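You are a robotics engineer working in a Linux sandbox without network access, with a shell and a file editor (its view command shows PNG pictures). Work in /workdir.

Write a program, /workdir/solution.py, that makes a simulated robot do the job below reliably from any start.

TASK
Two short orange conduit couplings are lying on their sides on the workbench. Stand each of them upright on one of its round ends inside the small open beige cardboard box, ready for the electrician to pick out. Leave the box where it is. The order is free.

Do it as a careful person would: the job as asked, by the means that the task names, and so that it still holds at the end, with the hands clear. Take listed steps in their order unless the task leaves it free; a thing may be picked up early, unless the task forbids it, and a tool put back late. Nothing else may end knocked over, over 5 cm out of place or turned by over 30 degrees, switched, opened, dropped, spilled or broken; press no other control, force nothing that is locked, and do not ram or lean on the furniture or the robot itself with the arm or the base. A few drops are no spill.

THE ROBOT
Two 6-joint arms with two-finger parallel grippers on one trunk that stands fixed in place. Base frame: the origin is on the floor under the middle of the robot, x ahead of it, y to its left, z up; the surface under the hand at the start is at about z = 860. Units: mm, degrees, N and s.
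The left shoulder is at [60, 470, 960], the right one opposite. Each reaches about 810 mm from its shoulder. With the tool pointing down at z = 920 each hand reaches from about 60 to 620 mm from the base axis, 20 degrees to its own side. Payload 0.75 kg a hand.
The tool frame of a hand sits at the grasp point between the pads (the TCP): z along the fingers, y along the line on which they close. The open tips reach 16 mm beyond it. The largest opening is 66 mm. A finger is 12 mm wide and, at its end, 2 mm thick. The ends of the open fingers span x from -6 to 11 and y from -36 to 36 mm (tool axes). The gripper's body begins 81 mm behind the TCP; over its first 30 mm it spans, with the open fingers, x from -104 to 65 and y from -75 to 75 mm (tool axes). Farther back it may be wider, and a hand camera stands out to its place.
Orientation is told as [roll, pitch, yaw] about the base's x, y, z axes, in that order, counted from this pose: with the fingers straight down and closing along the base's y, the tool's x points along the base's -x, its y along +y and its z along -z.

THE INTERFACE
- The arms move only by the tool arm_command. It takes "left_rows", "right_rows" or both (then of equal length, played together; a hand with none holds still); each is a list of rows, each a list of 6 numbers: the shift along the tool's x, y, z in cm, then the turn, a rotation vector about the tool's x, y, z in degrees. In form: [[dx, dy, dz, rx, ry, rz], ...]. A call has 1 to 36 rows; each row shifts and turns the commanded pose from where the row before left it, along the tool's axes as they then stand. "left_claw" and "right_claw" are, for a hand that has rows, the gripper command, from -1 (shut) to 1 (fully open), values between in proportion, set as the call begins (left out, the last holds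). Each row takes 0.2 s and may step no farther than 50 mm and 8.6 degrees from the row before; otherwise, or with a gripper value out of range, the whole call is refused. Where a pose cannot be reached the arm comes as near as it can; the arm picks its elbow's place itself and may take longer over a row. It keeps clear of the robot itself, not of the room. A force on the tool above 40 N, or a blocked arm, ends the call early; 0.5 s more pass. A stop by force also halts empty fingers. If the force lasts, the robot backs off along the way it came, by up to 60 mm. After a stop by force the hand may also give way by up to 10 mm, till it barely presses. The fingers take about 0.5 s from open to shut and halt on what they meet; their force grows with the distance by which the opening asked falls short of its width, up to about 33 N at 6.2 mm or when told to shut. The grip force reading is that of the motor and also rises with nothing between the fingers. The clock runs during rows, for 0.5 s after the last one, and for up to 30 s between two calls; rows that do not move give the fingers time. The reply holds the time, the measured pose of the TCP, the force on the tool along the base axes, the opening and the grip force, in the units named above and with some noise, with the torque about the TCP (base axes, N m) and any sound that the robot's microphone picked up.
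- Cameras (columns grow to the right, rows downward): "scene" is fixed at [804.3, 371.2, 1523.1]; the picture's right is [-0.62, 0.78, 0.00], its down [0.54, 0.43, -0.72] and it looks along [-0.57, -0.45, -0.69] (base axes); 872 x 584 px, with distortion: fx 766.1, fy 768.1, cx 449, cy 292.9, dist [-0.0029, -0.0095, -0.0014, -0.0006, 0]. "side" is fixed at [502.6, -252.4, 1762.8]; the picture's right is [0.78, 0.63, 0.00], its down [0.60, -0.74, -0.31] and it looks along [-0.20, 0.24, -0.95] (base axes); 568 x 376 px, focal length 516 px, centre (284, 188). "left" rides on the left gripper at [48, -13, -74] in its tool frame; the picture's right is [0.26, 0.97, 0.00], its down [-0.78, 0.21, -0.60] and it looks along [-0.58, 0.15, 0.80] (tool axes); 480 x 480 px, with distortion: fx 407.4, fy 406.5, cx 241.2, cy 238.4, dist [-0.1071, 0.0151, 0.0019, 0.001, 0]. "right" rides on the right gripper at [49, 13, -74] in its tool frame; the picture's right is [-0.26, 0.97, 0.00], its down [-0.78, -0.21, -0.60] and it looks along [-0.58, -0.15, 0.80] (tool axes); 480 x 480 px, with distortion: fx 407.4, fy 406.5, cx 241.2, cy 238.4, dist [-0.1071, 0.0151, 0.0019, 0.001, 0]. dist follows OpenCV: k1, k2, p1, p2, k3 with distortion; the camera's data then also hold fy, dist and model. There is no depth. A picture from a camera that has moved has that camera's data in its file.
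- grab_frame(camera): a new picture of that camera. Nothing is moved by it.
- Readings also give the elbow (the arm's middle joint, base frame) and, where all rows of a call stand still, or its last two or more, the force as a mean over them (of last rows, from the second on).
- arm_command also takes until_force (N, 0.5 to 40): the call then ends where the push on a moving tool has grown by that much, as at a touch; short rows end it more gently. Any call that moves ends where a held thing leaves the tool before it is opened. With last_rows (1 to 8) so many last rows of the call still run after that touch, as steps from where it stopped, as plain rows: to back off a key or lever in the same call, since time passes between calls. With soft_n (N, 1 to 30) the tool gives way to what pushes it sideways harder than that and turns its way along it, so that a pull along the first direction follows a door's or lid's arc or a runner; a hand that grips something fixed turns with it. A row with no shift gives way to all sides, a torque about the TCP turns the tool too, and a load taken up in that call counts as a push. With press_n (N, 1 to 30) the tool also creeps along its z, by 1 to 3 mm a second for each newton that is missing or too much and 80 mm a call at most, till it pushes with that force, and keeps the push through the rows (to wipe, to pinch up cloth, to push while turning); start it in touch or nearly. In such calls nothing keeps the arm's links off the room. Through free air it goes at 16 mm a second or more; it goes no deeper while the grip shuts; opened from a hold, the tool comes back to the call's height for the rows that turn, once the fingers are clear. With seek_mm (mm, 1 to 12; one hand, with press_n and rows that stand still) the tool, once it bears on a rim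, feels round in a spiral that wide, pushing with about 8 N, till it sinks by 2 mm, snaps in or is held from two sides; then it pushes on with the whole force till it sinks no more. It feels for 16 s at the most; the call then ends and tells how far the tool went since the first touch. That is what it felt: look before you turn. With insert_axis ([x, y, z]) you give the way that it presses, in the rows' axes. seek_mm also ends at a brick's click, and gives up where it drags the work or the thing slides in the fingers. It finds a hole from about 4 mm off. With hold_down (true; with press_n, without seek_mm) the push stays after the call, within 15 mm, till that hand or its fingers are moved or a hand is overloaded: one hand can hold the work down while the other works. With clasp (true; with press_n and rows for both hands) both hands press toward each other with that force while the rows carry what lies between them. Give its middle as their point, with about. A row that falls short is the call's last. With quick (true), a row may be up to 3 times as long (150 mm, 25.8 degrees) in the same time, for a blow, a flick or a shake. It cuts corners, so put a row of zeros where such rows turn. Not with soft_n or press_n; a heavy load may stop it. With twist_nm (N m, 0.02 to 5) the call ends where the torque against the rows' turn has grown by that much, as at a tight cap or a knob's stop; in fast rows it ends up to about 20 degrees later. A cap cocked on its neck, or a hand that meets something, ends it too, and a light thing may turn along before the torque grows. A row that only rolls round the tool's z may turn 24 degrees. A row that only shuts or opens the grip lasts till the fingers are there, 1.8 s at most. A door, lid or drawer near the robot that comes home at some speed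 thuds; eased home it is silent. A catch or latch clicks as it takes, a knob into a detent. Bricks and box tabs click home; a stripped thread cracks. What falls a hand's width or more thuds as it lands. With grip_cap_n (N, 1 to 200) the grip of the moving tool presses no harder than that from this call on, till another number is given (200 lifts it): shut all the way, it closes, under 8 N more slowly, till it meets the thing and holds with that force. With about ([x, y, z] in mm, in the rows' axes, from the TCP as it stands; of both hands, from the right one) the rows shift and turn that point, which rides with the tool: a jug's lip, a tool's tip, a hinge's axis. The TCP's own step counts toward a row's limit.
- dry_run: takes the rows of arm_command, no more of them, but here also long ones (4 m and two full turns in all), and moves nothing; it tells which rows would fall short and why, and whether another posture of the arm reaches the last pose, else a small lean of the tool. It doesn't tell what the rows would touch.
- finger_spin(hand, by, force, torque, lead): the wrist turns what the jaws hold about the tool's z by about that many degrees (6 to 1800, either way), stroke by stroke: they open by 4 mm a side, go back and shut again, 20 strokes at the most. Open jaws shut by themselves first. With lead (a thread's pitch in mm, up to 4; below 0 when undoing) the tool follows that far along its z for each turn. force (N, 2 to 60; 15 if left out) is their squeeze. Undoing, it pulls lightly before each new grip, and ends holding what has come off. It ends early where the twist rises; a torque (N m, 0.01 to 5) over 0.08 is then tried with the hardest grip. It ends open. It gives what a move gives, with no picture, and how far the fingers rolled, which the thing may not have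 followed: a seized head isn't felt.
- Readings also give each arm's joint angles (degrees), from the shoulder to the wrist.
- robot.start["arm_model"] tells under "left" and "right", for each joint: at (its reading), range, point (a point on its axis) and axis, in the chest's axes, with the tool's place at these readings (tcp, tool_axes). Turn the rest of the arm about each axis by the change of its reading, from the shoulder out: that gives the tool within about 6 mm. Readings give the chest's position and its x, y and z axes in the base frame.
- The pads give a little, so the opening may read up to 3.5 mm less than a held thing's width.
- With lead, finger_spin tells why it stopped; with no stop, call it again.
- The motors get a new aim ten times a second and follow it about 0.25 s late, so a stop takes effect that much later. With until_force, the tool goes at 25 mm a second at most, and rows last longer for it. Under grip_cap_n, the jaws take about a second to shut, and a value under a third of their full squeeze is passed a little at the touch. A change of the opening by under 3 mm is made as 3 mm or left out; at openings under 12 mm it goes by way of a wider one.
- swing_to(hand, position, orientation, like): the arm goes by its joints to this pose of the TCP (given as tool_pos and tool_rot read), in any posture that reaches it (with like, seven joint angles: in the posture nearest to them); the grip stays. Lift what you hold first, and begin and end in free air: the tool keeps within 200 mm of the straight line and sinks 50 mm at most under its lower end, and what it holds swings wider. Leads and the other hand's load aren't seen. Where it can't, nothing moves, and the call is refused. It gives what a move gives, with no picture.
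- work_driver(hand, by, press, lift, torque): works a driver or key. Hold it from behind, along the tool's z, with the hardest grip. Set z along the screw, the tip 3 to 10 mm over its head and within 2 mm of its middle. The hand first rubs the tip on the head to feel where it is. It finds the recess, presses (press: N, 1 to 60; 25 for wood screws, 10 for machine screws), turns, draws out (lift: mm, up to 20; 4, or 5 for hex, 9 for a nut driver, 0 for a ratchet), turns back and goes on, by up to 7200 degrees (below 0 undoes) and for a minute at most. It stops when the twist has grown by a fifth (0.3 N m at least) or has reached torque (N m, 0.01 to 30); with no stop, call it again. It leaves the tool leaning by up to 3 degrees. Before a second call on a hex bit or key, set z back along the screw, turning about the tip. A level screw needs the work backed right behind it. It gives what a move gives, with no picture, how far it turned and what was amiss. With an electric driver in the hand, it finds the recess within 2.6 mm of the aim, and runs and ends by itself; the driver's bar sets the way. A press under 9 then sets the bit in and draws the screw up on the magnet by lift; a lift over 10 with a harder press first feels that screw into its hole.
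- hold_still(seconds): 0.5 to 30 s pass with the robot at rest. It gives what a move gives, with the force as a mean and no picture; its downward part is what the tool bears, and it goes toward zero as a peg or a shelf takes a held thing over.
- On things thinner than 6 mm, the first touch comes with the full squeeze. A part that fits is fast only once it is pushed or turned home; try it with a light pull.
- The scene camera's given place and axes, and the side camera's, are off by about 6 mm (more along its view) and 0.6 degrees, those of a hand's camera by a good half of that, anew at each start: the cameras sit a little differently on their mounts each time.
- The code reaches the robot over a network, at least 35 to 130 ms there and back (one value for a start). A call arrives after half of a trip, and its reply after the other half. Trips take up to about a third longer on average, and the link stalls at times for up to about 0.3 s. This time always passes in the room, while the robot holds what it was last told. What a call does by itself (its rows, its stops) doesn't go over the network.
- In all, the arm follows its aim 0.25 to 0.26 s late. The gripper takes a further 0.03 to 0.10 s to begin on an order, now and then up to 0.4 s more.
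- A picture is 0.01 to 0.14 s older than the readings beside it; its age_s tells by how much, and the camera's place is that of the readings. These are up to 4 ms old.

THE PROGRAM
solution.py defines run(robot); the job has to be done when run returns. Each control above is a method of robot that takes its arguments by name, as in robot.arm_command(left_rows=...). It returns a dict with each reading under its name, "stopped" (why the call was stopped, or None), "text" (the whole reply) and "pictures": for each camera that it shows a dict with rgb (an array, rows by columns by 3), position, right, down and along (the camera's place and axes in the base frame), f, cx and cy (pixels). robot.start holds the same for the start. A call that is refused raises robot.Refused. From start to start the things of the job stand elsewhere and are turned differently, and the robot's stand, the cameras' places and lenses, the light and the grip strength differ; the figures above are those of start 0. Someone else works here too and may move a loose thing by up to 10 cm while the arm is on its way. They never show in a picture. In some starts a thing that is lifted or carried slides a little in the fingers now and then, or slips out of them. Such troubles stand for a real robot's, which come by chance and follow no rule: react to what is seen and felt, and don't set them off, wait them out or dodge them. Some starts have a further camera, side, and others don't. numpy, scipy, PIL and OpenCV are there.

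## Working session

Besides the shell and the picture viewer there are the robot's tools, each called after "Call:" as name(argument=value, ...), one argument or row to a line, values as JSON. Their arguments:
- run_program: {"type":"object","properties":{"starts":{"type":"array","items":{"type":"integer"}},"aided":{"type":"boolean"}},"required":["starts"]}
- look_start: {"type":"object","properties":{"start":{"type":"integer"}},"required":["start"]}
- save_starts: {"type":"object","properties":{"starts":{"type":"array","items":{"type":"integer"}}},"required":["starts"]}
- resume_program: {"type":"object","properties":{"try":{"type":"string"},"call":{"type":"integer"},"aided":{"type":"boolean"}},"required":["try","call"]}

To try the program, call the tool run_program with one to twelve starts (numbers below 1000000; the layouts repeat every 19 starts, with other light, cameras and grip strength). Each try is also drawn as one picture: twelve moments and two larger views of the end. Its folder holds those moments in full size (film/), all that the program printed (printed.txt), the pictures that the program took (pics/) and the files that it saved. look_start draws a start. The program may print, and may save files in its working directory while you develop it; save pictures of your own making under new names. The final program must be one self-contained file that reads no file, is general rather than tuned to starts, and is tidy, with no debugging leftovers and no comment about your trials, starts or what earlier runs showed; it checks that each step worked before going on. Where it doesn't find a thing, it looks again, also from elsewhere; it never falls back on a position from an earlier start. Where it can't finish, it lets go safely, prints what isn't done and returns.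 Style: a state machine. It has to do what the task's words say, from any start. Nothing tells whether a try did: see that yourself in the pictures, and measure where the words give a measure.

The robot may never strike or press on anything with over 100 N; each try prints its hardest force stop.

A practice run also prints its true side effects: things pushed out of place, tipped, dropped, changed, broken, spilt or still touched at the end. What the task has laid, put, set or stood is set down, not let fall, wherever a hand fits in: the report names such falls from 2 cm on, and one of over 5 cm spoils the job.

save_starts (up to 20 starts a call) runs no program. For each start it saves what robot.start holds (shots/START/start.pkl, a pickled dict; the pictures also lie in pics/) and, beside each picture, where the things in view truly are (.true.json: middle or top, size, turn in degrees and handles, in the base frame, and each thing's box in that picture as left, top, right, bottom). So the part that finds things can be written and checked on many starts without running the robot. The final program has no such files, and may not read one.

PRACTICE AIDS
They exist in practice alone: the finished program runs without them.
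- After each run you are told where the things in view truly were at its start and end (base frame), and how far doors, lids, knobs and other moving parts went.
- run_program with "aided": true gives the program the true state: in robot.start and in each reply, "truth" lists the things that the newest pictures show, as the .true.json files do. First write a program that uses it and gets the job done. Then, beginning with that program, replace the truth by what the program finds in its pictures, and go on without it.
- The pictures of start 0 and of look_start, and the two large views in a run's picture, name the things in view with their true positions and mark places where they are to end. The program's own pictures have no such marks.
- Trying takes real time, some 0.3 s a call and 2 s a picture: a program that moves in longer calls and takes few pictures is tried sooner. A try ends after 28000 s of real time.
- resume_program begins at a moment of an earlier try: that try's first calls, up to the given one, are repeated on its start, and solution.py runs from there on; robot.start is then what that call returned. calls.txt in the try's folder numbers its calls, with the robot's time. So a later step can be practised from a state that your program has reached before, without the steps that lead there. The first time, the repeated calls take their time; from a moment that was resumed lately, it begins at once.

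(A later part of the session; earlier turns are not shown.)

```bash
cd /workdir && cat src/p8_job.py
```

```text
# -------------------------------------------------------------------- the job

class Stuck(Exception):
    """An arm cannot be brought out of the way."""


class Job:
    """The state machine: each state is a method that returns the next one."""

    MOST_PICKS, MOST_SETBACKS, MOST_VIEWS = 18, 20, 30
    SQUEEZES = (0.0, 5.0, 12.0)     # how much of the usual clearance may be given up
    # calibration views: forearm twist, wrist roll, distance, and which part of the bench
    SURVEY = ((0, 140, 320, 1), (-35, 90, 240, 0), (35, 30, 320, -1),
              (-30, -30, 240, 1), (35, -90, 320, 0), (-20, -140, 280, -1))

    def __init__(self, robot):
        self.robot = robot
        self.arms = [Arm(robot, "left"), Arm(robot, "right")]
        self.calibration = Calibration(self.arms)
        self.active = None          # the arm that is out over the bench
        self.held = None            # the coupling in that arm's hand, in the tool frame
        self.window = None          # the way its camera sees past that coupling
        self.bench = self.box = self.planner = self.doubted = None
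        self.move = self.taken = None       # the move in hand, and the last grip
        self.couplings = []         # those at rest
        self.survey_views, self.failed = [], []
        self.picks = self.setbacks = 0
        self.leeway = 0.0           # clearance given up after grips that led nowhere
        self.trouble = ""

    def run(self):
        state = self.calibrate
        while state:
            LOG('STATE', state.__name__, TRUTH(self))  #DEV
            try:
                state = INJECT(self, state)  #DEV
                state = state()
            except (self.robot.Refused, Stuck, ValueError, cv2.error) as why:
                LOG('BROKE', traceback.format_exc())  #DEV
                self.trouble = f"the step '{state.__name__}' broke off ({why})"
                state = None if state == self.give_up else self.give_up
        done = len(self.finished()) if self.box else 0
        if done < COUPLINGS or self.trouble:
            print(f"Not done: {done} of {COUPLINGS} couplings stand in the box; {self.trouble}.")
        else:
            print("Both couplings stand upright in the box.")

    def setback(self, trouble, state, weight=1):
        """Note what went wrong; go on with a state unless too much has gone wrong."""
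        LOG('SETBACK', trouble)  #DEV
        self.trouble = trouble
        self.setbacks += weight
        return state if self.setbacks < self.MOST_SETBACKS else self.give_up

    def finished(self):
        return [c for c in self.couplings if c.upright and self.box.contains(c.centre)
                and c.centre[2] < FLOOR_Z + LENGTH / 2 + 6]

    def waiting(self):
        return [c for c in self.couplings if not any(c is done for done in self.finished())]

    def replan(self, others, squeeze=0.0):
        around = Surroundings(self.bench, self.box, others, squeeze + self.leeway)
        self.planner = Planner(self.arms, around)

    # moving

    def travel(self, arm, goal):
        """Bring one arm to a joint position, the other one being out of the way."""
        if self.active not in (None, arm):
            self.park()
        self.active = arm
        around = Surroundings(self.bench, self.box, self.couplings)
        return arm.follow(around.route(arm, goal, arm.width, self.held))

    def park(self):
        if self.active and not any(self.travel(self.active, Arm.PARKED) for _ in range(3)):
            raise Stuck("an arm is held back")
        self.active = None

    def lower(self, move, slack):
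        """Go straight down from the hovering pose, in stages; False if something is in the way."""
        arm = move.arm
        if not arm.settle(move.p + HOVER * UP, move.R):
            return False
        for height in (36.0, 7.0):
            p = move.p + height * UP
            if not arm.slide(p, move.R) or arm.pose()[0][2] > p[2] + 6:
                LOG('   blocked', height, arm.pose()[0] - p)  #DEV
                return False
            if not arm.settle(p, move.R, weights=(1, 1, 0.3)):
                return False
        for _ in range(3):
            if not arm.slide(move.p, move.R):
                return False
            LOG('   low', arm.pose()[0] - move.p)  #DEV
            if arm.pose()[0][2] < move.p[2] + 1.0:
                break
        return arm.pose()[0][2] < move.p[2] + slack

    def rise(self, move):
        """Go straight up to the hovering height."""
        p, R = move.arm.pose()
        return move.arm.slide(np.append(p[:2], max(p[2], move.p[2] + HOVER)), R)

    def release(self):
        """Let go of the coupling at the place of the current move and draw the fingers out."""
        self.active.open_to(self.planner.around.roomiest_opening(self.move))
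        self.held = None
        self.couplings.append(self.move.place)
        self.rise(self.move)

    # looking

    def scene_view(self):
        view = View(self.robot.grab_frame(camera="scene")["pictures"]["scene"])
        view.place(self.calibration.scene_error)
        return view

    def fixed_views(self):
        """A new picture of the scene camera, if that could be calibrated."""
        trusted = any(view.arm is None for view in self.calibration.trusted_views())
        return [self.without_held(self.scene_view())] if trusted else []

    def without_held(self, view):
        if self.held:
            hidden = covered(view, [self.held.moved(*self.active.pose())], 5.0)
            view.orange, view.wood = view.orange & ~hidden, view.wood & ~hidden
        return view

    def shows(self, view, point):
        """Whether a view looks down on a point with nothing dark in the way."""
        patch = point + np.column_stack(combinations([-12, 0, 12], [-12, 0, 12], [0]))
        if self.box and self.box.contains(point):
            patch = np.vstack([self.box.corners(BOX_INNER + out, BOX_SIZE[2]) for out in (1.5, 6)])
        steep = view.is_steep(point, 0.7 if view.arm else 0.4)
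        near = not view.arm or norm(view.t - point) < 430
        return steep and near and view.sample(view.wood | view.orange, patch[None]).mean() > 0.7

    def viewpoints(self, arm, target):
        """Joint positions, lines of sight and distances from which a hand's camera sees a target."""
        azimuth, tilt, roll, distance = combinations(
            heading(target - arm.shoulder) + np.arange(-60, 61, 15), np.arange(0, 61, 10),
            np.arange(-180, 180, 15), [200, 240, 280, 320, 370])
        R = tool_axes(azimuth, tilt, roll)
        sight = R @ arm.mount[1] @ (self.window if self.held else turn(0, 5)[:, 2])
        p = target - sight * distance[:, None] - R @ arm.mount[0]
        q = arm.solve(p, R)
        k = np.flatnonzero(arm.allows(q) & (sight[:, 2] < -0.62) & (q[:, 0] > 12) & (q[:, 2] > 48))
        k = k[Surroundings().clearances(arm, p[k], R[k], FULL_OPENING, held=self.held).min(0) > 22]
        return q[k], sight[k], distance[k]

    def look_from(self, arm, q):
        if not self.held and arm.width < FULL_OPENING - 3:
            self.travel(arm, q)
            arm.open_to(FULL_OPENING)
        else:
            self.travel(arm, q)
        return self.without_held(arm.look())

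    def inspect(self, point, views, count):
        """Add pictures of a point from new directions until so many views show it."""
        tried = []
        for _ in range(count + 1):
            showing = [view for view in views if self.shows(view, point)]
            if len(showing) >= count:
                return
            used = [(point - view.t) / norm(point - view.t) for view in showing + tried] + [UP]
            choices = []
            for arm in [self.active] if self.held else self.arms:
                q, sight, distance = self.viewpoints(arm, point)
                novelty = np.degrees(np.arccos(np.clip(sight @ np.transpose(used), -1, 1))).min(1)
                cost = (0.1 * abs(q - arm.q).max(1) - np.minimum(novelty, 38) + 0.08 * distance
                        + 300 * np.maximum(sight[:, 2] + 0.85, 0) + 18 * (arm is not self.active))
                choices += [(cost.min(), arm, q[cost.argmin()])] if len(q) else []
            if not choices:
                return
            tried.append(self.look_from(*min(choices, key=lambda choice: choice[0])[1:]))
            views.append(tried[-1])

    def search_points(self):
        """Places all over the part of the bench within reach."""
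        points = Grid(120.0, (290, 780, -400, 400)).points(BENCH_Z).reshape(-1, 3)
        return list(points[self.bench.room_at(points) > 0] if self.bench else points)

    def observe(self, views):
        """Find the box and the resting couplings, looking from as many places as it takes."""
        def unshown(point):
            return sum(self.shows(view, point) for view in views) < 2

        def apart(point, others):
            return all(norm(point - other) > 25 for other in others)

        count = COUPLINGS - bool(self.held)
        wanted = expected = [thing.centre for thing in self.couplings + [self.box] if thing]
        visited, elsewhere = [], self.search_points()
        while len(views) < self.MOST_VIEWS / (2 if self.held else 1):
            for point in wanted:
                self.inspect(point, views, 2)
            visited += wanted
            box = find_box(views, self.box)
            self.box = box if box.sure else self.box
            guesses = find_couplings(views, box if box.sure else None, count)
            self.couplings = [c for c in guesses if sightings(c, views) >= 2]
            LOG('  observe', len(views), box if box.sure else None, *guesses, len(self.couplings))  #DEV
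            found = [thing.centre for thing in guesses + ([box] if box.evidence > 0.3 else [])]
            wanted = [point for point in found if apart(point, visited) and unshown(point)]
            if wanted:
                continue
            if box.sure and len(self.couplings) == count:
                return True
            missed = [point for point in expected if apart(point, found)] or [BENCH_MIDDLE]
            elsewhere = sorted(filter(unshown, elsewhere), key=lambda p: norm(p - missed).min())
            if not elsewhere:
                break
            self.inspect(elsewhere.pop(0), views, 2)
            views[:] = [view for view in views if view.arm] + self.fixed_views()
        self.doubted = None
        return False

    def unmoved(self, views):
        """Whether these pictures still show everything where it was last seen."""
        box = find_box(views, self.box)
        excused = (rim_edges(self.box, views)[1].min() < 0.5 / len(views)
                   and not self.box.contains(self.move.place.centre))
        moved = (not (self.box.near(box) if box.sure else excused)
                 or any(is_gone(coupling, views, self.box) for coupling in self.couplings))
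        if moved and self.doubted:      # a doubt that a closer look has dispelled counts only once
            box, couplings = self.doubted
            moved = not (box.near(self.box) and len(couplings) == len(self.couplings)
                         and all(any(a.near(b) for b in couplings) for a in self.couplings))
            LOG('  doubt', moved)  #DEV
        self.doubted = (self.box, list(self.couplings)) if moved else None
        return not moved

    def feel_and_see_grasp(self):
        """Update the held coupling's pose; returns the hand's view, or None if it is empty."""
        arm = self.active
        if abs(arm.width - held_width(self.held)) > 5:
            return None
        view = arm.look()
        before = self.held  #DEV
        self.held = fit_held(self.held, view)
        self.window = view.window(covered(view, [self.held.moved(*arm.pose())], 5.0))
        LOG('  held', arm.width, before, self.held, self.held.moved(*arm.pose()), TRUE_GRASP(self))  #DEV
        return self.without_held(view)

    # states

    def calibrate(self):
        """Look at the bare bench from many postures, and work out the errors of arms and cameras."""
        if not self.calibration.views:
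            for arm in self.arms:
                arm.anchor()
                arm.follow([np.append(arm.q[0], Arm.PARKED[1:]), Arm.PARKED])
            self.calibration.add(self.scene_view())
        cells = Grid(5.0, (240, 800, -400, 400)).points(BENCH_Z)
        wood = sum(view.sample(view.wood, cells) for view in self.calibration.views) > 0.9
        wood = ndimage.binary_erosion(wood, iterations=2)
        for arm in self.arms:
            within = norm((cells - arm.shoulder)[..., :2]) < 720
            bare = cells[within & wood if (within & wood).sum() > 400 else within]
            spread, axes = np.linalg.eigh(np.cov(bare.T))
            sideways = axes[:, 2] * np.sqrt(spread[2]) * np.sign(axes[1, 2]) * arm.side
            for twist, roll, wish, offset in self.SURVEY:
                offset = np.roll([1, 0, -1], self.setbacks)[1 - offset]
                q, sight, distance = self.viewpoints(arm, bare.mean(0) + offset * sideways)
                cost = (abs(q[:, 3] - twist) + 0.5 * abs(q[:, 5] - roll) + 40 * sight[:, 2]
                        + 0.2 * abs(distance - wish))
                if len(q):
                    self.calibration.add(self.look_from(arm, q[cost.argmin()]))
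        self.calibration.solve()
        if any(len(self.calibration.trusted_views(arm)) < 4 for arm in self.arms):
            return self.setback("the cameras could not be calibrated", self.calibrate, 5)
        self.survey_views = self.calibration.trusted_views()
        box = find_box(self.survey_views)
        self.box = box if box.sure else None
        self.couplings = find_couplings(self.survey_views, self.box)
        return self.locate

    def locate(self):
        """Find everything in new pictures; what seems to lie in the box gets a closer look."""
        views = self.fixed_views()
        complete = self.observe(views)
        if complete and any(self.box.contains(c.centre) for c in self.waiting()):
            self.inspect(self.box.centre, views, 4)
            complete = self.observe(views)
        if self.bench is None:
            self.survey_views += [view for view in views if view.arm]
        if not complete:
            return self.setback("not everything could be found", self.locate, 5)
        if len(self.finished()) == COUPLINGS:
            return self.finish
        return self.choose if self.bench else self.map_bench

    def map_bench(self):
        """See the surroundings of box and couplings from several sides, and map them."""
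        for point in [thing.centre for thing in self.couplings + [self.box]]:
            self.inspect(point, self.survey_views, 5 + 2 * bool(self.bench))
        self.bench = Bench(self.survey_views, self.box, self.couplings)
        SAVE(self)  #DEV
        return self.choose

    def choose(self):
        """Plan the next pick; a coupling that has fallen over in the box comes first."""
        if self.picks >= self.MOST_PICKS:
            return self.setback("too many grips were needed", self.give_up)
        waiting = sorted(self.waiting(),
                         key=lambda c: (not c.upright, norm(c.centre[:2] - self.box.xy)))
        options = [(squeeze, coupling) for squeeze in self.SQUEEZES for coupling in waiting]
        options.sort(key=lambda option: not self.box.contains(option[1].centre))
        for squeeze, coupling in options:
            self.replan([c for c in self.couplings if c is not coupling], squeeze)
            self.move = self.planner.pick(coupling, self.failed)
            if np.isfinite(self.move.cost):
                LOG('  pick', squeeze, SHOW(self.move, self.planner.around))  #DEV
                return self.reach
        return self.setback("no safe way to a coupling was found", self.map_bench, 5)

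    def reach(self):
        """Hover over the coupling and check that nothing has been moved meanwhile."""
        move = self.move
        if not self.travel(move.arm, move.hovering):
            return self.setback("an arm was stopped on its way", self.locate)
        views = [move.arm.look()] + self.fixed_views()
        if not self.unmoved(views):
            return self.setback("things were moved", self.locate)
        move.arm.open_to(self.planner.around.roomiest_opening(move))
        return self.take

    def take(self):
        """Go down round the coupling, grip it and lift it."""
        move, arm = self.move, self.move.arm
        opening = arm.width
        self.picks += 1
        if self.lower(move, 4.0):
            grasp = move.place.seen_from(*arm.pose())
            arm.grip()
            LOG('  gripped', arm.width, grasp)  #DEV
            if abs(arm.width - held_width(move.grasp)) < 4.5:
                self.held, self.taken = centred(grasp, move.grasp), move
                self.couplings = [c for c in self.couplings if c is not move.place]
                self.rise(move)
                return self.carry
            arm.open_to(opening)
        self.failed.append(move)
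        self.rise(move)
        return self.setback("a coupling could not be gripped", self.locate)

    def carry(self):
        """Bring the coupling over the best place for it, as it now sits in the hand."""
        arm = self.active
        if not self.feel_and_see_grasp():
            return self.lost
        move = self.planner.place(arm, self.held)
        if not np.isfinite(move.cost):
            self.failed.append(self.taken)
            return self.setback("there was no place to set a coupling down", self.put_back)
        self.move = move
        LOG('  place', SHOW(move, self.planner.around))  #DEV
        if not self.travel(arm, move.hovering):
            return self.setback("an arm was stopped on its way", self.carry)
        return self.aim

    def aim(self):
        """Check the grasp and the place once more, just before going down."""
        view = self.feel_and_see_grasp()
        if not view:
            return self.lost
        views = [view] + self.fixed_views()
        if not self.unmoved(views):
            if not self.observe(views):
                return self.setback("not everything could be found", self.put_back, 2)
            self.replan(list(self.couplings))
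            return self.setback("things were moved", self.carry)
        if not self.held.near(self.move.grasp):
            return self.setback("a coupling slid in the fingers", self.carry)
        self.move = self.move.regripped(self.held)
        return self.set_down

    def set_down(self):
        """Lower the coupling until it rests, and let go."""
        if not self.lower(replace(self.move, p=self.move.p - 0.5 * UP), 8.0):
            self.rise(self.move)
            return self.setback("a coupling could not be set down", self.carry, 2)
        LOG('  down', TRUE_GRASP(self))  #DEV
        self.release()
        if self.box.contains(self.move.place.centre):
            self.leeway = 0.0
        elif self.move.cost > self.taken.cost:
            self.leeway = min(self.leeway + 2.0, 6.0)
        return self.locate

    def put_back(self):
        """Return the coupling to where it was taken from."""
        self.move = self.taken.regripped(self.held)
        self.travel(self.active, self.move.hovering)
        return self.set_down

    def lost(self):
        """The hand is empty: let the coupling come to rest, then look for it."""
        arm = self.active
        below = self.held.moved(*arm.pose()).centre
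        self.held = None
        self.couplings.append(lying(*below[:2], 0))
        self.robot.hold_still(seconds=2.0)
        return self.setback("a coupling slipped out of the fingers", self.locate)

    def finish(self):
        self.park()
        self.trouble = ""

    def give_up(self):
        """Set down whatever is held and take the hands away."""
        if self.held:
            self.put_back()
            self.lower(self.move, 8.0)
            self.release()
        self.park()


def run(robot):
    Job(robot).run()
```

```bash
cd /workdir && cat src/p1_base.py src/p2_arm.py
```

```text
"""Stand two orange conduit couplings upright in the small cardboard box.

The arms and cameras are first calibrated against the grain of the bench.  Each
coupling is then brought to the box by a planned chain of pick-and-place steps,
every one of which is checked with the cameras.  Units: mm, degrees, base frame.
"""
from dataclasses import dataclass, replace

import cv2
import numpy as np
from scipy import ndimage
from scipy.optimize import least_squares, minimize
from scipy.spatial.transform import Rotation

BENCH_Z = 860.0
BENCH_AREA = (180.0, 900.0, -620.0, 480.0)      # x and y limits of the mapped area
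WORK_AREA = (180.0, 800.0, -560.0, 480.0)       # and of the part that the hands can reach
BENCH_MIDDLE = np.array([490.0, -40.0, BENCH_Z])
RADIUS, LENGTH = 13.0, 45.0                     # a coupling
BOX_SIZE, BOX_WALL = (85.0, 70.0, 50.0), 3.0
BOX_INNER = np.array(BOX_SIZE[:2]) / 2 - BOX_WALL
RIM_Z, FLOOR_Z = BENCH_Z + BOX_SIZE[2], BENCH_Z + 4.0
COUPLINGS = 2
FULL_OPENING, GRIP_FORCE = 66.0, 20.0
GRIP_POINT = np.array([3.0, 0.0, 9.0])          # in the tool frame, between the finger tips
BENCH_GAP, BOX_GAP = 6.0, 3.0                   # room between an open finger and a coupling
HOVER = 64.0                                    # height of approach, clear of the box's rim
DARK = 4.05                                     # log brightness of fingers and black plastic
EDGE_PIXELS = 0.55                              # how far outlines lie inside the true edge

UP = np.array([0.0, 0.0, 1.0])
TOOL_DOWN = np.diag([-1.0, 1.0, -1.0])


# -------------------------------------------------------------------- helpers

def turn(axis, degrees):
    """Rotation matrices about the x (0), y (1) or z (2) axis."""
    angle = np.radians(degrees)
    i, j = (axis + 1) % 3, (axis + 2) % 3
    R = np.zeros(np.shape(angle) + (3, 3))
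    R[..., axis, axis] = 1
    R[..., i, i] = R[..., j, j] = np.cos(angle)
    R[..., j, i] = np.sin(angle)
    R[..., i, j] = -np.sin(angle)
    return R


def from_vector(degrees):
    return Rotation.from_rotvec(degrees, degrees=True).as_matrix()


def to_vector(R):
    return Rotation.from_matrix(R).as_rotvec(degrees=True)


def transposed(R):
    return np.swapaxes(R, -1, -2)


def apply(R, v):
    return (R @ np.asarray(v, float)[..., None])[..., 0]


def norm(v):
    return np.linalg.norm(v, axis=-1)


def heading(v):
    return np.degrees(np.arctan2(v[..., 1], v[..., 0]))


def combinations(*values):
    """Every combination of the given values, as one flat array for each."""
    return [a.ravel() for a in np.meshgrid(*values, indexing="ij")]


def blurred(image, sigma):
    return cv2.GaussianBlur(image.astype(np.float32), (0, 0), sigma)


def descend(cost, start, step):
    """The least cost near a start, by the simplex method."""
    simplex = np.vstack([start, start + step * np.eye(len(start))])
    return minimize(cost, start, method="Nelder-Mead",
                    options={"initial_simplex": simplex, "xatol": step / 15, "fatol": 1e-3})


def frame_along(z, x):
    """Axes with this z, and their x as near to the given one as can be."""
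    y = np.cross(z, x)
    if norm(y) < 0.05:
        y = np.cross(z, [1.0, 0.0, 0.0])
    y = y / norm(y)
    return np.column_stack([np.cross(y, z), y, z])


def tool_axes(azimuth, tilt, roll):
    """The tool leaning by tilt from straight down toward azimuth, rolled about its z."""
    return turn(2, azimuth) @ turn(1, -np.asarray(tilt)) @ TOOL_DOWN @ turn(2, roll)


# ----------------------------------------------------------------------- arms

def finger_points(opening):
    """Points along the four edges of each wedge-shaped finger, in the tool frame."""
    z = np.array([16, 12, 8, 4, 0, -4, -8, -12, -17, -23, -30, -38, -47, -57, -68])
    stations = [-70, -55, -30, -10, 0, 10, 16]
    half = np.interp(z, stations, [32, 32, 23, 14, 10, 7, 6])
    middle = np.interp(z, stations, [0, 0, 0, 1, 2, 3, 3])
    thick = np.interp(z, stations, [30, 30, 25, 15, 9.5, 4.5, 2])
    return [np.vstack([np.column_stack([middle + edge * half, side * (opening / 2 + back), z])
                       for edge in (-1, 1) for back in (0 * thick, thick)]) for side in (-1, 1)]


class Arm:
    """Kinematics, calibration and friction-compensated motion of one arm."""

    ROW_MM, ROW_DEGREES, ROW_JOINT, ROWS_PER_CALL = 45.0, 8.3, 12.0, 36
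    STILL = [0.0] * 6
    PARKED = np.array([20.0, -35.0, 115.0, 0.0, 95.0, 0.0])

    def __init__(self, robot, name):
        self.robot, self.name = robot, name
        model = robot.start["arm_model"][name]
        self.joints = np.any(model["axis"], axis=1)
        at, axis, point, limits = (np.array(model[key], float)[self.joints]
                                   for key in ("at", "axis", "point", "range"))
        upper, fore, hand = point[2] - point[1], point[4] - point[2], model["tcp"] - point[4]
        self.shoulder = point[1] + robot.start["chest position"]
        self.upper, self.fore, self.hand = norm(upper), norm(fore), norm(hand)
        outward = np.cross(axis[1], UP)
        self.crank = np.degrees(np.arctan2(upper @ outward, upper[2])) - at[1]
        self.sign = np.sign([axis[0] @ UP, 1, 1, axis[3] @ fore, 1, axis[5] @ hand])
        self.side = np.sign(self.shoulder[1])
        self.low, self.high = limits[:, 0] + 5, limits[:, 1] - 5
        self.low[2] = self.crank + 29       # the elbow never straightens
        self.low[4] = 10                    # nor does the wrist
        self.errors = np.zeros(18)          # joint zeros, arm base, camera mount
        self.read(robot.start)
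        self.aim = self.q.copy()            # the commanded pose, as joint angles
        self.trim = np.zeros(6)             # lag that the friction model has missed
        p, R = self.nominal(self.q)
        camera = View(robot.start["pictures"][name])
        self.mount = R.T @ (camera.t - p), R.T @ camera.R

    # kinematics

    def links(self, q):
        """Elbow, wrist, TCP and tool axes of the ideal arm."""
        a = np.moveaxis(np.asarray(q) * self.sign, -1, 0)
        waist = turn(2, a[0])
        elbow = self.shoulder + self.upper * (waist @ turn(1, a[1] + self.crank))[..., 2]
        R = waist @ turn(1, a[1] + a[2])
        wrist = elbow + self.fore * R[..., 2]
        R = R @ turn(2, a[3]) @ turn(1, a[4]) @ turn(2, a[5])
        return elbow, wrist, wrist + self.hand * R[..., 2], R

    def nominal(self, q):
        return self.links(q)[2:]

    def nominal_joints(self, p, R):
        """Joint angles of the ideal arm, elbow up and wrist bent forward."""
        w = p - self.hand * R[..., 2] - self.shoulder
        d, a, b = norm(w), self.upper, self.fore
        bend = np.degrees(np.arccos(np.clip((d * d - a * a - b * b) / (2 * a * b), -1, 1)))
        lean = np.degrees(np.arctan2(norm(w[..., :2]), w[..., 2])
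                          - np.arccos(np.clip((a * a + d * d - b * b) / (2 * a * d), -1, 1)))
        M = transposed(turn(2, heading(w)) @ turn(1, lean + bend)) @ R
        q = [heading(w), lean - self.crank, bend + self.crank, heading(M[..., 2]),
             np.degrees(np.arccos(np.clip(M[..., 2, 2], -1, 1))),
             np.degrees(np.arctan2(M[..., 2, 1], -M[..., 2, 0]))]
        return np.stack(q, -1) * self.sign

    def pose(self, q=None):
        """Where the tool truly is at these readings."""
        p, R = self.nominal((self.q if q is None else q) + self.errors[:6])
        base = from_vector(self.errors[9:12])
        return (p - self.shoulder) @ base.T + self.shoulder + self.errors[6:9], base @ R

    def solve(self, p, R):
        """The readings at which the tool truly has this pose."""
        base = from_vector(self.errors[9:12])
        p = (p - self.errors[6:9] - self.shoulder) @ base + self.shoulder
        return self.nominal_joints(p, base.T @ R) - self.errors[:6]

    def allows(self, q):
        inside = ((q > self.low) & (q < self.high)).all(-1)
        return inside & (abs(q[..., 3]) < 110) & (abs(q[..., 0]) < 100)

    def camera(self, p, R):
        """Place and axes of the hand camera when the tool has this pose."""
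        return (p + R @ (self.mount[0] + self.errors[12:15]),
                R @ from_vector(self.errors[15:]) @ self.mount[1])

    def joints_of_view(self, view):
        R = view.R @ self.mount[1].T
        return self.nominal_joints(view.t - R @ self.mount[0], R)

    # motion

    def read(self, reply):
        R = Rotation.from_euler("xyz", reply[self.name + "_tool_rot"], degrees=True).as_matrix()
        self.q = self.nominal_joints(np.array(reply[self.name + "_tool_pos"]), R @ TOOL_DOWN)
        self.width = reply[self.name + "_width"]

    def lead(self, q, way):
        """How far the command must lie ahead of joints that turn this way (-1, 0 or 1)."""
        _, wrist, tcp, _ = self.links(q)
        load = norm(((wrist + tcp) / 2 - self.shoulder)[:2]) / 500
        sag = np.array([0, 0.2 - 1.6 * load, -0.38, 0, 0, 0])
        friction = np.array([0.13, 0.2 + 0.92 * load, 0.48, 0.15, 0.26, 0.2])
        return sag + way * friction + self.trim

    def anchor(self):
        """Make the commanded pose known again, without moving."""
        self.trim = np.zeros(6)
        self.aim = self.q + self.lead(self.q, 0)
        p, R = self.nominal(self.aim)
        like = np.zeros(len(self.joints))
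        like[self.joints] = self.q
        angles = Rotation.from_matrix(R @ TOOL_DOWN).as_euler("xyz", degrees=True)
        try:
            self.read(self.robot.swing_to(hand=self.name, position=p.tolist(),
                                          orientation=angles.tolist(), like=like.tolist()))
        except self.robot.Refused as why:
            LOG('REFUSED', why)  #DEV
            self.aim = self.q.copy()

    def rows_to(self, aim):
        """Rows that lead the commanded pose to aim along a line in joint space."""
        count = 1
        while True:
            p, R = self.nominal(np.linspace(self.aim, aim, count + 1))
            shifts = apply(transposed(R[:-1]), np.diff(p, axis=0))
            turns = to_vector(transposed(R[:-1]) @ R[1:])
            excess = max(norm(shifts).max() / self.ROW_MM, norm(turns).max() / self.ROW_DEGREES,
                         abs(aim - self.aim).max() / count / self.ROW_JOINT)
            if excess <= 1:
                self.aim = aim
                return np.hstack([shifts / 10, turns]).tolist()
            count = max(count + 1, int(count * excess))

    def send(self, rows, **options):
        """Play rows; False if the robot cut them short."""
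        for first in range(0, len(rows), self.ROWS_PER_CALL):
            part = rows[first:first + self.ROWS_PER_CALL]
            reply = self.robot.arm_command(**{self.name + "_rows": part}, **options)
            self.read(reply)
            FORCE(self, reply)  #DEV
            if reply["stopped"] or "out of reach" in reply["text"]:
                LOG('STOP', self.name, reply['stopped'], [l for l in reply['text'].split('\n') if 'reach' in l], self.q, self.width)  #DEV
                self.anchor()
                return False
        return True

    def follow(self, path):
        """Go through joint positions, leading each joint by its lag."""
        self.trim = self.trim * np.exp(-abs(path[-1] - self.q).max() / 40)
        rows, mark = [], self.q
        for q in path:
            way = np.sign(q - mark) * (abs(q - mark) > 0.07)
            mark = np.where(way, q, mark)
            rows += self.rows_to(q + self.lead(q, way))
        if not self.send(rows + [self.STILL]):
            return False
        self.trim = np.clip(self.trim + 0.6 * abs(way) * (path[-1] - self.q), -0.8, 0.8)
        return True

    def slide(self, p, R, step=10.0):
        """Move the tool along a straight line."""
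        here, axes = self.pose()
        swing = to_vector(axes.T @ R)
        count = int(max(norm(p - here) / step, norm(swing) / 6)) + 1
        share = np.linspace(0, 1, count + 1)[1:, None]
        return self.follow(self.solve(here + share * (p - here), axes @ from_vector(share * swing)))

    def settle(self, p, R, tolerance=1.2, weights=(1, 1, 0.5)):
        """Correct what friction has left of the error; False if too much remains."""
        for _ in range(5):
            here, axes = self.pose()
            askew = norm(to_vector(axes.T @ R)) > 1.2
            LOG('   settle', here - p, to_vector(axes @ R.T))  #DEV
            if norm((here - p) * weights) < tolerance and not askew:
                return True
            if not self.follow([self.solve(p, R if askew else axes)]):
                return False
        LOG('   settled', self.pose()[0] - p)  #DEV
        return norm((self.pose()[0] - p) * weights) < 2 * tolerance + 1

    def open_to(self, width):
        claw = float(np.clip(2 * width / FULL_OPENING - 1, -1, 1))
        return self.send([self.STILL] * 3, **{self.name + "_claw": claw})

    def grip(self):
        return self.send([self.STILL] * 5, grip_cap_n=GRIP_FORCE, **{self.name + "_claw": -1.0})

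    def look(self):
        view = View(self.robot.grab_frame(camera=self.name)["pictures"][self.name], self)
        view.place()
        return view

    # shape

    def shape(self, opening):
        """Balls (centres in the tool frame, radii) that outline the hand; fingers come first."""
        rail = [(x, y, -90, 17) for x in (-20, 20) for y in (-60, -36, -12, 12, 36, 60)]
        housing = [(x, y, z, 17) for x, z in ((-94, -111), (-94, -132), (-68, -108), (-45, -105))
                   for y in (-12, 12)]
        camera = [(*(self.mount[0] + [3, 0, -9]), 16)]
        wrist = [(-5, 0, -125, 42), (0, 0, -165, 42), (0, 0, -200, 48)]
        body = np.array(rail + housing + camera + wrist, float)
        fingers = np.vstack(finger_points(opening))
        return np.vstack([fingers, body[:, :3]]), np.append(np.zeros(len(fingers)), body[:, 3])
```

```bash
cd /workdir && cat src/p6_bench.py src/p7_plan.py
```

```text
# ------------------------------------------------------------------ the bench

def grain_agreement(views, box, grid):
    """For each cell, how many views show wood, and how many of them show the same grain."""
    fine = Grid(grid.step / 3)
    points, masks, grains = fine.points(BENCH_Z), [], []
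    corners = np.vstack([box.corners(BOX_INNER + BOX_WALL + 2, z) for z in (0, BOX_SIZE[2])])
    for view in views:
        mask = view.sample(view.wood, points) * view.is_steep(points)
        shadow = view.t + (corners - view.t) * (BENCH_Z - view.t[2]) / (corners - view.t)[:, 2:]
        cells = (shadow[:, 1::-1] - fine.origin[::-1]) / fine.step
        cv2.fillConvexPoly(mask, cv2.convexHull(cells.astype(np.int32)), 0)
        mask = blurred(mask, 1.5) > 0.97
        grey = view.sample(view.grey, points) * mask
        sharp, soft = (blurred(grey, s) / (blurred(mask, s) + 1e-4) for s in (0.8, 3.0))
        grain = (sharp - soft) * mask
        masks.append(mask)
        grains.append(grain / np.sqrt(blurred(grain ** 2, 3) + 1e-5))
    total, agreeing = sum(grains), 0
    for grain, mask in zip(grains, masks):
        rest = total - grain
        power = blurred(grain ** 2, 4) * blurred(rest ** 2, 4)
        agreeing = agreeing + mask * (blurred(grain * rest, 4) > 0.45 * np.sqrt(power + 0.05))
    return sum(masks)[::3, ::3], agreeing[::3, ::3]


def within_edges(bare, watched, grid):
    """The cells inside every long straight line at which the bare wood is seen to end."""
    inside = np.ones(bare.shape, bool)
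    for angle in np.radians(np.arange(0, 360, 1.5)):
        out = grid.x * np.cos(angle) + grid.y * np.sin(angle)
        edge = np.sort(out[bare])[:-20].max(initial=-np.inf)
        if (out[bare & watched] > edge - 12).sum() * grid.step ** 2 > 8 * 200:
            inside &= out < edge - 6
    return inside


class Bench:
    """Height map of the other things on the bench, carved by every sight of bare wood."""

    STEP, TALLEST, WOODEN_HEIGHT = 4.0, 80.0, 36.0

    def __init__(self, views, box, couplings):
        self.grid = grid = Grid(self.STEP)
        floor = grid.points(BENCH_Z)
        wooden, agreeing = grain_agreement(views, box, grid)
        disputed = (wooden >= 3) & (agreeing <= 0.5 * wooden)
        plain = ndimage.binary_opening((agreeing >= 2) & ~disputed, np.ones((3, 3)))
        under = np.min([box.distance(floor)] + [c.distance(floor) for c in couplings], 0) < 13
        watched = sum(view.sample(~view.fingers, floor) * view.is_steep(floor) for view in views) > 1.9
        top = within_edges(plain, ndimage.binary_erosion(watched, iterations=5), grid)

        levels = np.arange(self.STEP / 2, self.TALLEST, self.STEP)
        voxels = np.vstack([grid.points(BENCH_Z + z) for z in levels])
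        empty, witnesses = np.zeros(voxels.shape[:2], bool), 0
        for view in views:
            bare = ndimage.binary_opening(view.wood | covered(view, couplings, 1.0), np.ones((7, 7)))
            pixels = np.column_stack(combinations(*map(range, bare.shape))[::-1])
            cells = (view.on_level(pixels, BENCH_Z)[:, :2] - grid.origin) / self.STEP
            expected = ndimage.map_coordinates(top, cells.T, order=0).reshape(bare.shape)
            verdict = view.sample(np.dstack([bare, expected & ~bare & ~view.fingers]), voxels) > 0.9
            empty |= verdict[..., 0]
            witnesses = witnesses + verdict[..., 1]
        solid = ~empty.reshape(len(levels), *top.shape)
        solid = np.logical_and.accumulate(solid) | solid & (witnesses.reshape(solid.shape) >= 2)
        solid[levels < self.WOODEN_HEIGHT] |= ndimage.binary_opening(disputed, np.ones((4, 4)))
        solid = np.logical_or.accumulate((solid & top & ~under)[::-1])[::-1]
        self.debug = wooden, agreeing, top, solid.sum(0) * self.STEP  #DEV
        solid = np.pad(solid, ((0, 6), (0, 0), (0, 0)))
        self.field = (ndimage.distance_transform_edt(~solid) - 0.5) * self.STEP
        free = ndimage.binary_closing(plain | under, iterations=3) & top & ~solid[0]
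        self.room = ndimage.distance_transform_edt(free) * self.STEP

    def room_at(self, points):
        """How far the bare bench reaches round points."""
        cells = (points[:, :2] - self.grid.origin) / self.STEP
        return ndimage.map_coordinates(self.room, cells.T, order=1)

    def distance(self, points):
        """Distance from points to the other things."""
        height = (points[..., 2] - BENCH_Z) / self.STEP - 0.5
        cells = np.moveaxis((points[..., :2] - self.grid.origin) / self.STEP, -1, 0)
        above = np.maximum(height - (len(self.field) - 1), 0) * self.STEP
        return ndimage.map_coordinates(self.field, [height, *cells], order=1, mode="nearest") + above


# ------------------------------------------------------------------- planning

def side_grasp(lean):
    """A coupling in the tool frame, held near its upper end, leaning from the tool's axis."""
    axis = turn(1, lean) @ -UP
    depth = np.interp(abs(lean), [40, 60], [8, 18])
    return Coupling(GRIP_POINT - (LENGTH / 2 - depth) * axis, axis)


END_GRASP = Coupling(GRIP_POINT, np.array([0.0, 1.0, 0.0]))
GRASPS = [side_grasp(sign * lean) for lean in (12, 20, 26, 31, 36, 41, 46, 51, 56, 65, 78)
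          for sign in (-1, 1)] + [side_grasp(0), side_grasp(90), END_GRASP]


def held_width(grasp):
    return LENGTH if abs(grasp.axis[1]) > 0.7 else 2 * RADIUS


def centred(seen, planned):
    """A coupling between open fingers, as it will sit once they have shut on it."""
    flat = np.array([1.0, 0.0, 1.0])
    axis = planned.axis if held_width(planned) == LENGTH else seen.axis * flat / norm(seen.axis * flat)
    return Coupling(seen.centre * flat, axis * np.sign(axis @ planned.axis))


def strain(room, least, ample):
    """The cost of a clearance: none if ample, prohibitive below the least."""
    lack = np.maximum(ample - room, 0) / (ample - least)
    return np.where(lack > 1, np.inf, 2.5 * lack ** 2)


@dataclass
class Move:
    """A tool pose at which an arm has a coupling, resting at a place, in a grasp."""
    cost: float
    arm: Arm
    grasp: Coupling
    place: Coupling
    p: np.ndarray
    R: np.ndarray

    @property
    def hovering(self):
        """The joint position right above this pose."""
        return self.arm.solve(self.p + HOVER * UP, self.R)

    def regripped(self, grasp):
        """The same move for a slightly different grasp."""
        slip = np.cross(grasp.axis, self.grasp.axis)
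        R = self.R @ from_vector(np.degrees(slip))
        return replace(self, grasp=grasp, p=self.place.centre - R @ grasp.centre, R=R)


class Surroundings:
    """Everything that a hand has to keep clear of."""

    def __init__(self, bench=None, box=None, couplings=(), squeeze=0.0):
        self.bench, self.box, self.couplings, self.squeeze = bench, box, couplings, squeeze

    def clearances(self, arm, p, R, opening, boxed=False, held=None):
        """Least distances of hand poses to the bench top, other things, box and couplings."""
        centres, radii = arm.shape(opening)
        if held:
            centres, radii = np.vstack([centres, held.rims()]), np.pad(radii, (0, 48))
        points = p[:, None] + centres @ transposed(R)
        height = points[..., 2] - BENCH_Z
        far = np.full(height.shape, np.inf)
        things = self.bench.distance(points) if self.bench else height - Bench.TALLEST
        box = far if not self.box else (self.box.room_inside if boxed else self.box.distance)(points)
        distances = [height, np.where(radii > 0, np.minimum(things, height - 2), things), box,
                     np.min([far] + [c.distance(points) for c in self.couplings], 0)]
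        return np.array([(distance - radii).min(1) for distance in distances])

    def in_box(self, place):
        return self.box.contains(place.centre)

    def moves(self, arm, grasp, places):
        """For each of some like places, the roomiest way to have the coupling there."""
        boxed = self.in_box(places[0])
        ahead = turn(2, self.box.yaw)[:, 0]
        frames = np.array([[frame_along(sign * place.axis, ahead if place.upright else UP)
                            for sign in (1, -1)] for place in places])
        R = (frames[:, :, None] @ turn(2, np.arange(0, 360, 10.0))
             @ frame_along(grasp.axis, -UP).T).reshape(len(places), -1, 3, 3)
        p = np.array([place.centre for place in places])[:, None] - R @ grasp.centre
        cost = np.full(R.shape[:2], np.inf)
        k = np.nonzero((R[..., 2, 2] < -0.35) & (abs(R[..., 2, 1]) < 0.1))
        q, above = arm.solve(p[k], R[k]), arm.solve(p[k] + HOVER * UP, R[k])
        fits = arm.allows(q) & arm.allows(above)
        k, q, above = (k[0][fits], k[1][fits]), q[fits], above[fits]
        if len(q):
            opening = held_width(grasp) + 2 * (BOX_GAP if boxed else BENCH_GAP)
            top, things, box, couplings = self.clearances(arm, p[k], R[k], opening, boxed)
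            joints = np.minimum(np.minimum(q, above) - arm.low, arm.high - np.maximum(q, above))
            cost[k] = (0.4 * strain(top, 0, 3) + strain(things, 2 - self.squeeze / 2, 16)
                       + strain(box, -3 - self.squeeze, 5 if boxed else 14)
                       + strain(couplings, -self.squeeze, 6)
                       + 0.15 * strain(joints, 0, 15).sum(1) + 0.002 * abs(q[:, 3])
                       + 0.15 * (1 + R[k][:, 2, 2]))
        return [Move(cost[i, j], arm, grasp, places[i], p[i, j], R[i, j])
                for i, j in enumerate(cost.argmin(1))]

    def roomiest_opening(self, move):
        """The opening that leaves as much room round the fingers as between them."""
        def room(gap):
            clearances = self.clearances(move.arm, move.p[None], move.R[None], width + 2 * gap, boxed)
            return min(gap, clearances[1:].min() + 2.5) + (-0.1 if boxed else 0.001) * gap

        width, boxed = held_width(move.grasp), self.in_box(move.place)
        return width + 2 * max(np.arange(BOX_GAP, 10.1, 0.5), key=room)

    def route(self, arm, goal, opening, held=None):
        """A joint path to the goal, raised at the shoulder wherever something is in the way."""
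        line = np.linspace(arm.q, goal, 25)
        p, R = arm.pose(line)
        count = max(norm(np.diff(p, axis=0)).sum() / 18, abs(goal - arm.q).max() / 7,
                    norm(to_vector(transposed(R[:-1]) @ R[1:])).sum() / 7)
        line = np.linspace(arm.q, goal, int(count) + 2)
        lifts = np.arange(0, 30, 0.75)[:, None] * np.eye(6)[1]
        p, R = arm.pose((line[:, None] - lifts).reshape(-1, 6))
        room = self.clearances(arm, p, R, opening, held=held)
        room[0] -= BOX_SIZE[2]      # stay above the box wherever someone may have put it
        room = room.min(0).reshape(len(line), -1)
        ends = np.minimum(np.arange(len(line)), np.arange(len(line))[::-1])
        wanted = np.minimum(min(room[0, 0], room[-1, 0]) - 1 + 4 * ends, 20)
        need = lifts[(room >= wanted[:, None]).argmax(1), 1]
        steps = abs(np.arange(len(line))[:, None] - np.arange(len(line)))
        need = (need - 1.2 * np.maximum(steps - 1, 0)).max(1)
        path = line - need[:, None] * np.eye(6)[1]
        return [*(path if need[0] else path[1:]), *([goal] if need[-1] else [])]


class Planner:
    """The cheapest chain of pick-and-place steps from any resting place into the box."""

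    STEP_COST = 1.0

    def __init__(self, arms, surroundings):
        self.arms, self.around = arms, surroundings
        slots, slot_costs = self.slots()
        spots = self.spots()
        self.groups = [slots, [standing(*xy) for xy in spots],
                       [lying(*xy, yaw) for xy in spots[:16] for yaw in range(0, 180, 30)]]
        self.groups = [group for group in self.groups if group]
        self.options = [(arm, grasp) for arm in arms for grasp in GRASPS]
        costs = np.array([[move.cost for move in self.moves(*option)] for option in self.options])
        staging = np.array([place.centre for group in self.groups for place in group])[len(slots):]
        detour = (0.001 * norm(staging[:, :2] - surroundings.box.xy)
                  + 0.3 * strain(surroundings.bench.room_at(staging), 0, 90))
        self.to_go = np.append(slot_costs, np.full(len(staging), np.inf))
        for _ in range(4):
            self.onward = self.STEP_COST + (costs + self.to_go).min(1, initial=np.inf)
            self.to_go[len(slots):] = detour + (costs + self.onward[:, None]).min(0)[len(slots):]

    def moves(self, arm, grasp):
        return [move for group in self.groups for move in self.around.moves(arm, grasp, group)]

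    def spots(self):
        """Places on the bare bench, well apart, where a coupling can be set down for a new grip."""
        around = self.around
        points = Grid(12.0).points(BENCH_Z + RADIUS).reshape(-1, 3)
        room = np.min([around.bench.room_at(points), around.box.distance(points)]
                      + [c.distance(points) - 10 for c in around.couplings], 0)
        reach = np.array([norm((points - arm.shoulder)[:, :2]) for arm in self.arms])
        merit = (np.minimum(room, 70) - 0.1 * norm(points[:, :2] - around.box.xy)
                 - 0.3 * np.maximum(reach.min(0) - 560, 0))
        usable = (room > 36) & (reach.min(0) < 700)
        spots = []
        while usable.any() and len(spots) < 30:
            spots.append(points[np.where(usable, merit, -np.inf).argmax(), :2])
            usable &= norm(points[:, :2] - spots[-1]) > 40
        return spots

    @staticmethod
    def free_slots(around):
        """Places on the box's floor, and the cost of their nearness to walls and couplings."""
        limit = BOX_INNER - RADIUS - 5
        xy = np.column_stack(combinations(np.linspace(-1, 1, 7), np.linspace(-1, 1, 5))) * limit
        points = around.box.world(np.column_stack([xy, np.full(len(xy), BOX_WALL + RADIUS)]))
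        costs = 0.5 * strain((BOX_INNER - RADIUS - abs(xy)).min(1), 1, 7)
        for coupling in around.couplings:
            costs = costs + strain(coupling.distance(points) - RADIUS, 1.5, 9)
        free = np.isfinite(costs)
        return [standing(*point[:2], FLOOR_Z) for point in points[free]], costs[free]

    def slots(self):
        """Free slots; while the box is empty, each also bears the cost of the next coupling."""
        around = self.around
        slots, costs = self.free_slots(around)
        if not any(around.in_box(coupling) for coupling in around.couplings):
            upright = [move for arm in self.arms for grasp in GRASPS if grasp.axis[2] < -0.75
                       for move in around.moves(arm, grasp, slots)]
            upright = sorted(upright, key=lambda move: move.cost)
            options = list({(move.arm, id(move.grasp)): (move.arm, move.grasp)
                            for move in upright}.values())[:3]
            for i, slot in enumerate(slots):
                then = Surroundings(around.bench, around.box, [slot], around.squeeze)
                left, tight = self.free_slots(then)
                later = [move.cost + cost for option in options if left
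                         for move, cost in zip(then.moves(*option, left), tight)]
                costs[i] += min(later + [20.0])
        return slots, costs

    def pick(self, coupling, failed):
        """The grip with which to start on this coupling; those that failed on it come last."""
        moves = [self.around.moves(*option, [coupling])[0] for option in self.options]
        for move, onward in zip(moves, self.onward):
            move.cost += onward + 1.5 * sum(
                old.arm is move.arm and norm(old.p - move.p) < 12
                and norm(to_vector(old.R.T @ move.R)) < 12 for old in failed)
        return min(moves, key=lambda move: move.cost)

    def place(self, arm, grasp):
        """Where to set down a coupling that is held like this."""
        here = arm.pose()[0]
        return min((replace(move, cost=move.cost + to_go + 0.0005 * norm(move.p - here))
                    for move, to_go in zip(self.moves(arm, grasp), self.to_go)),
                   key=lambda move: move.cost)
```

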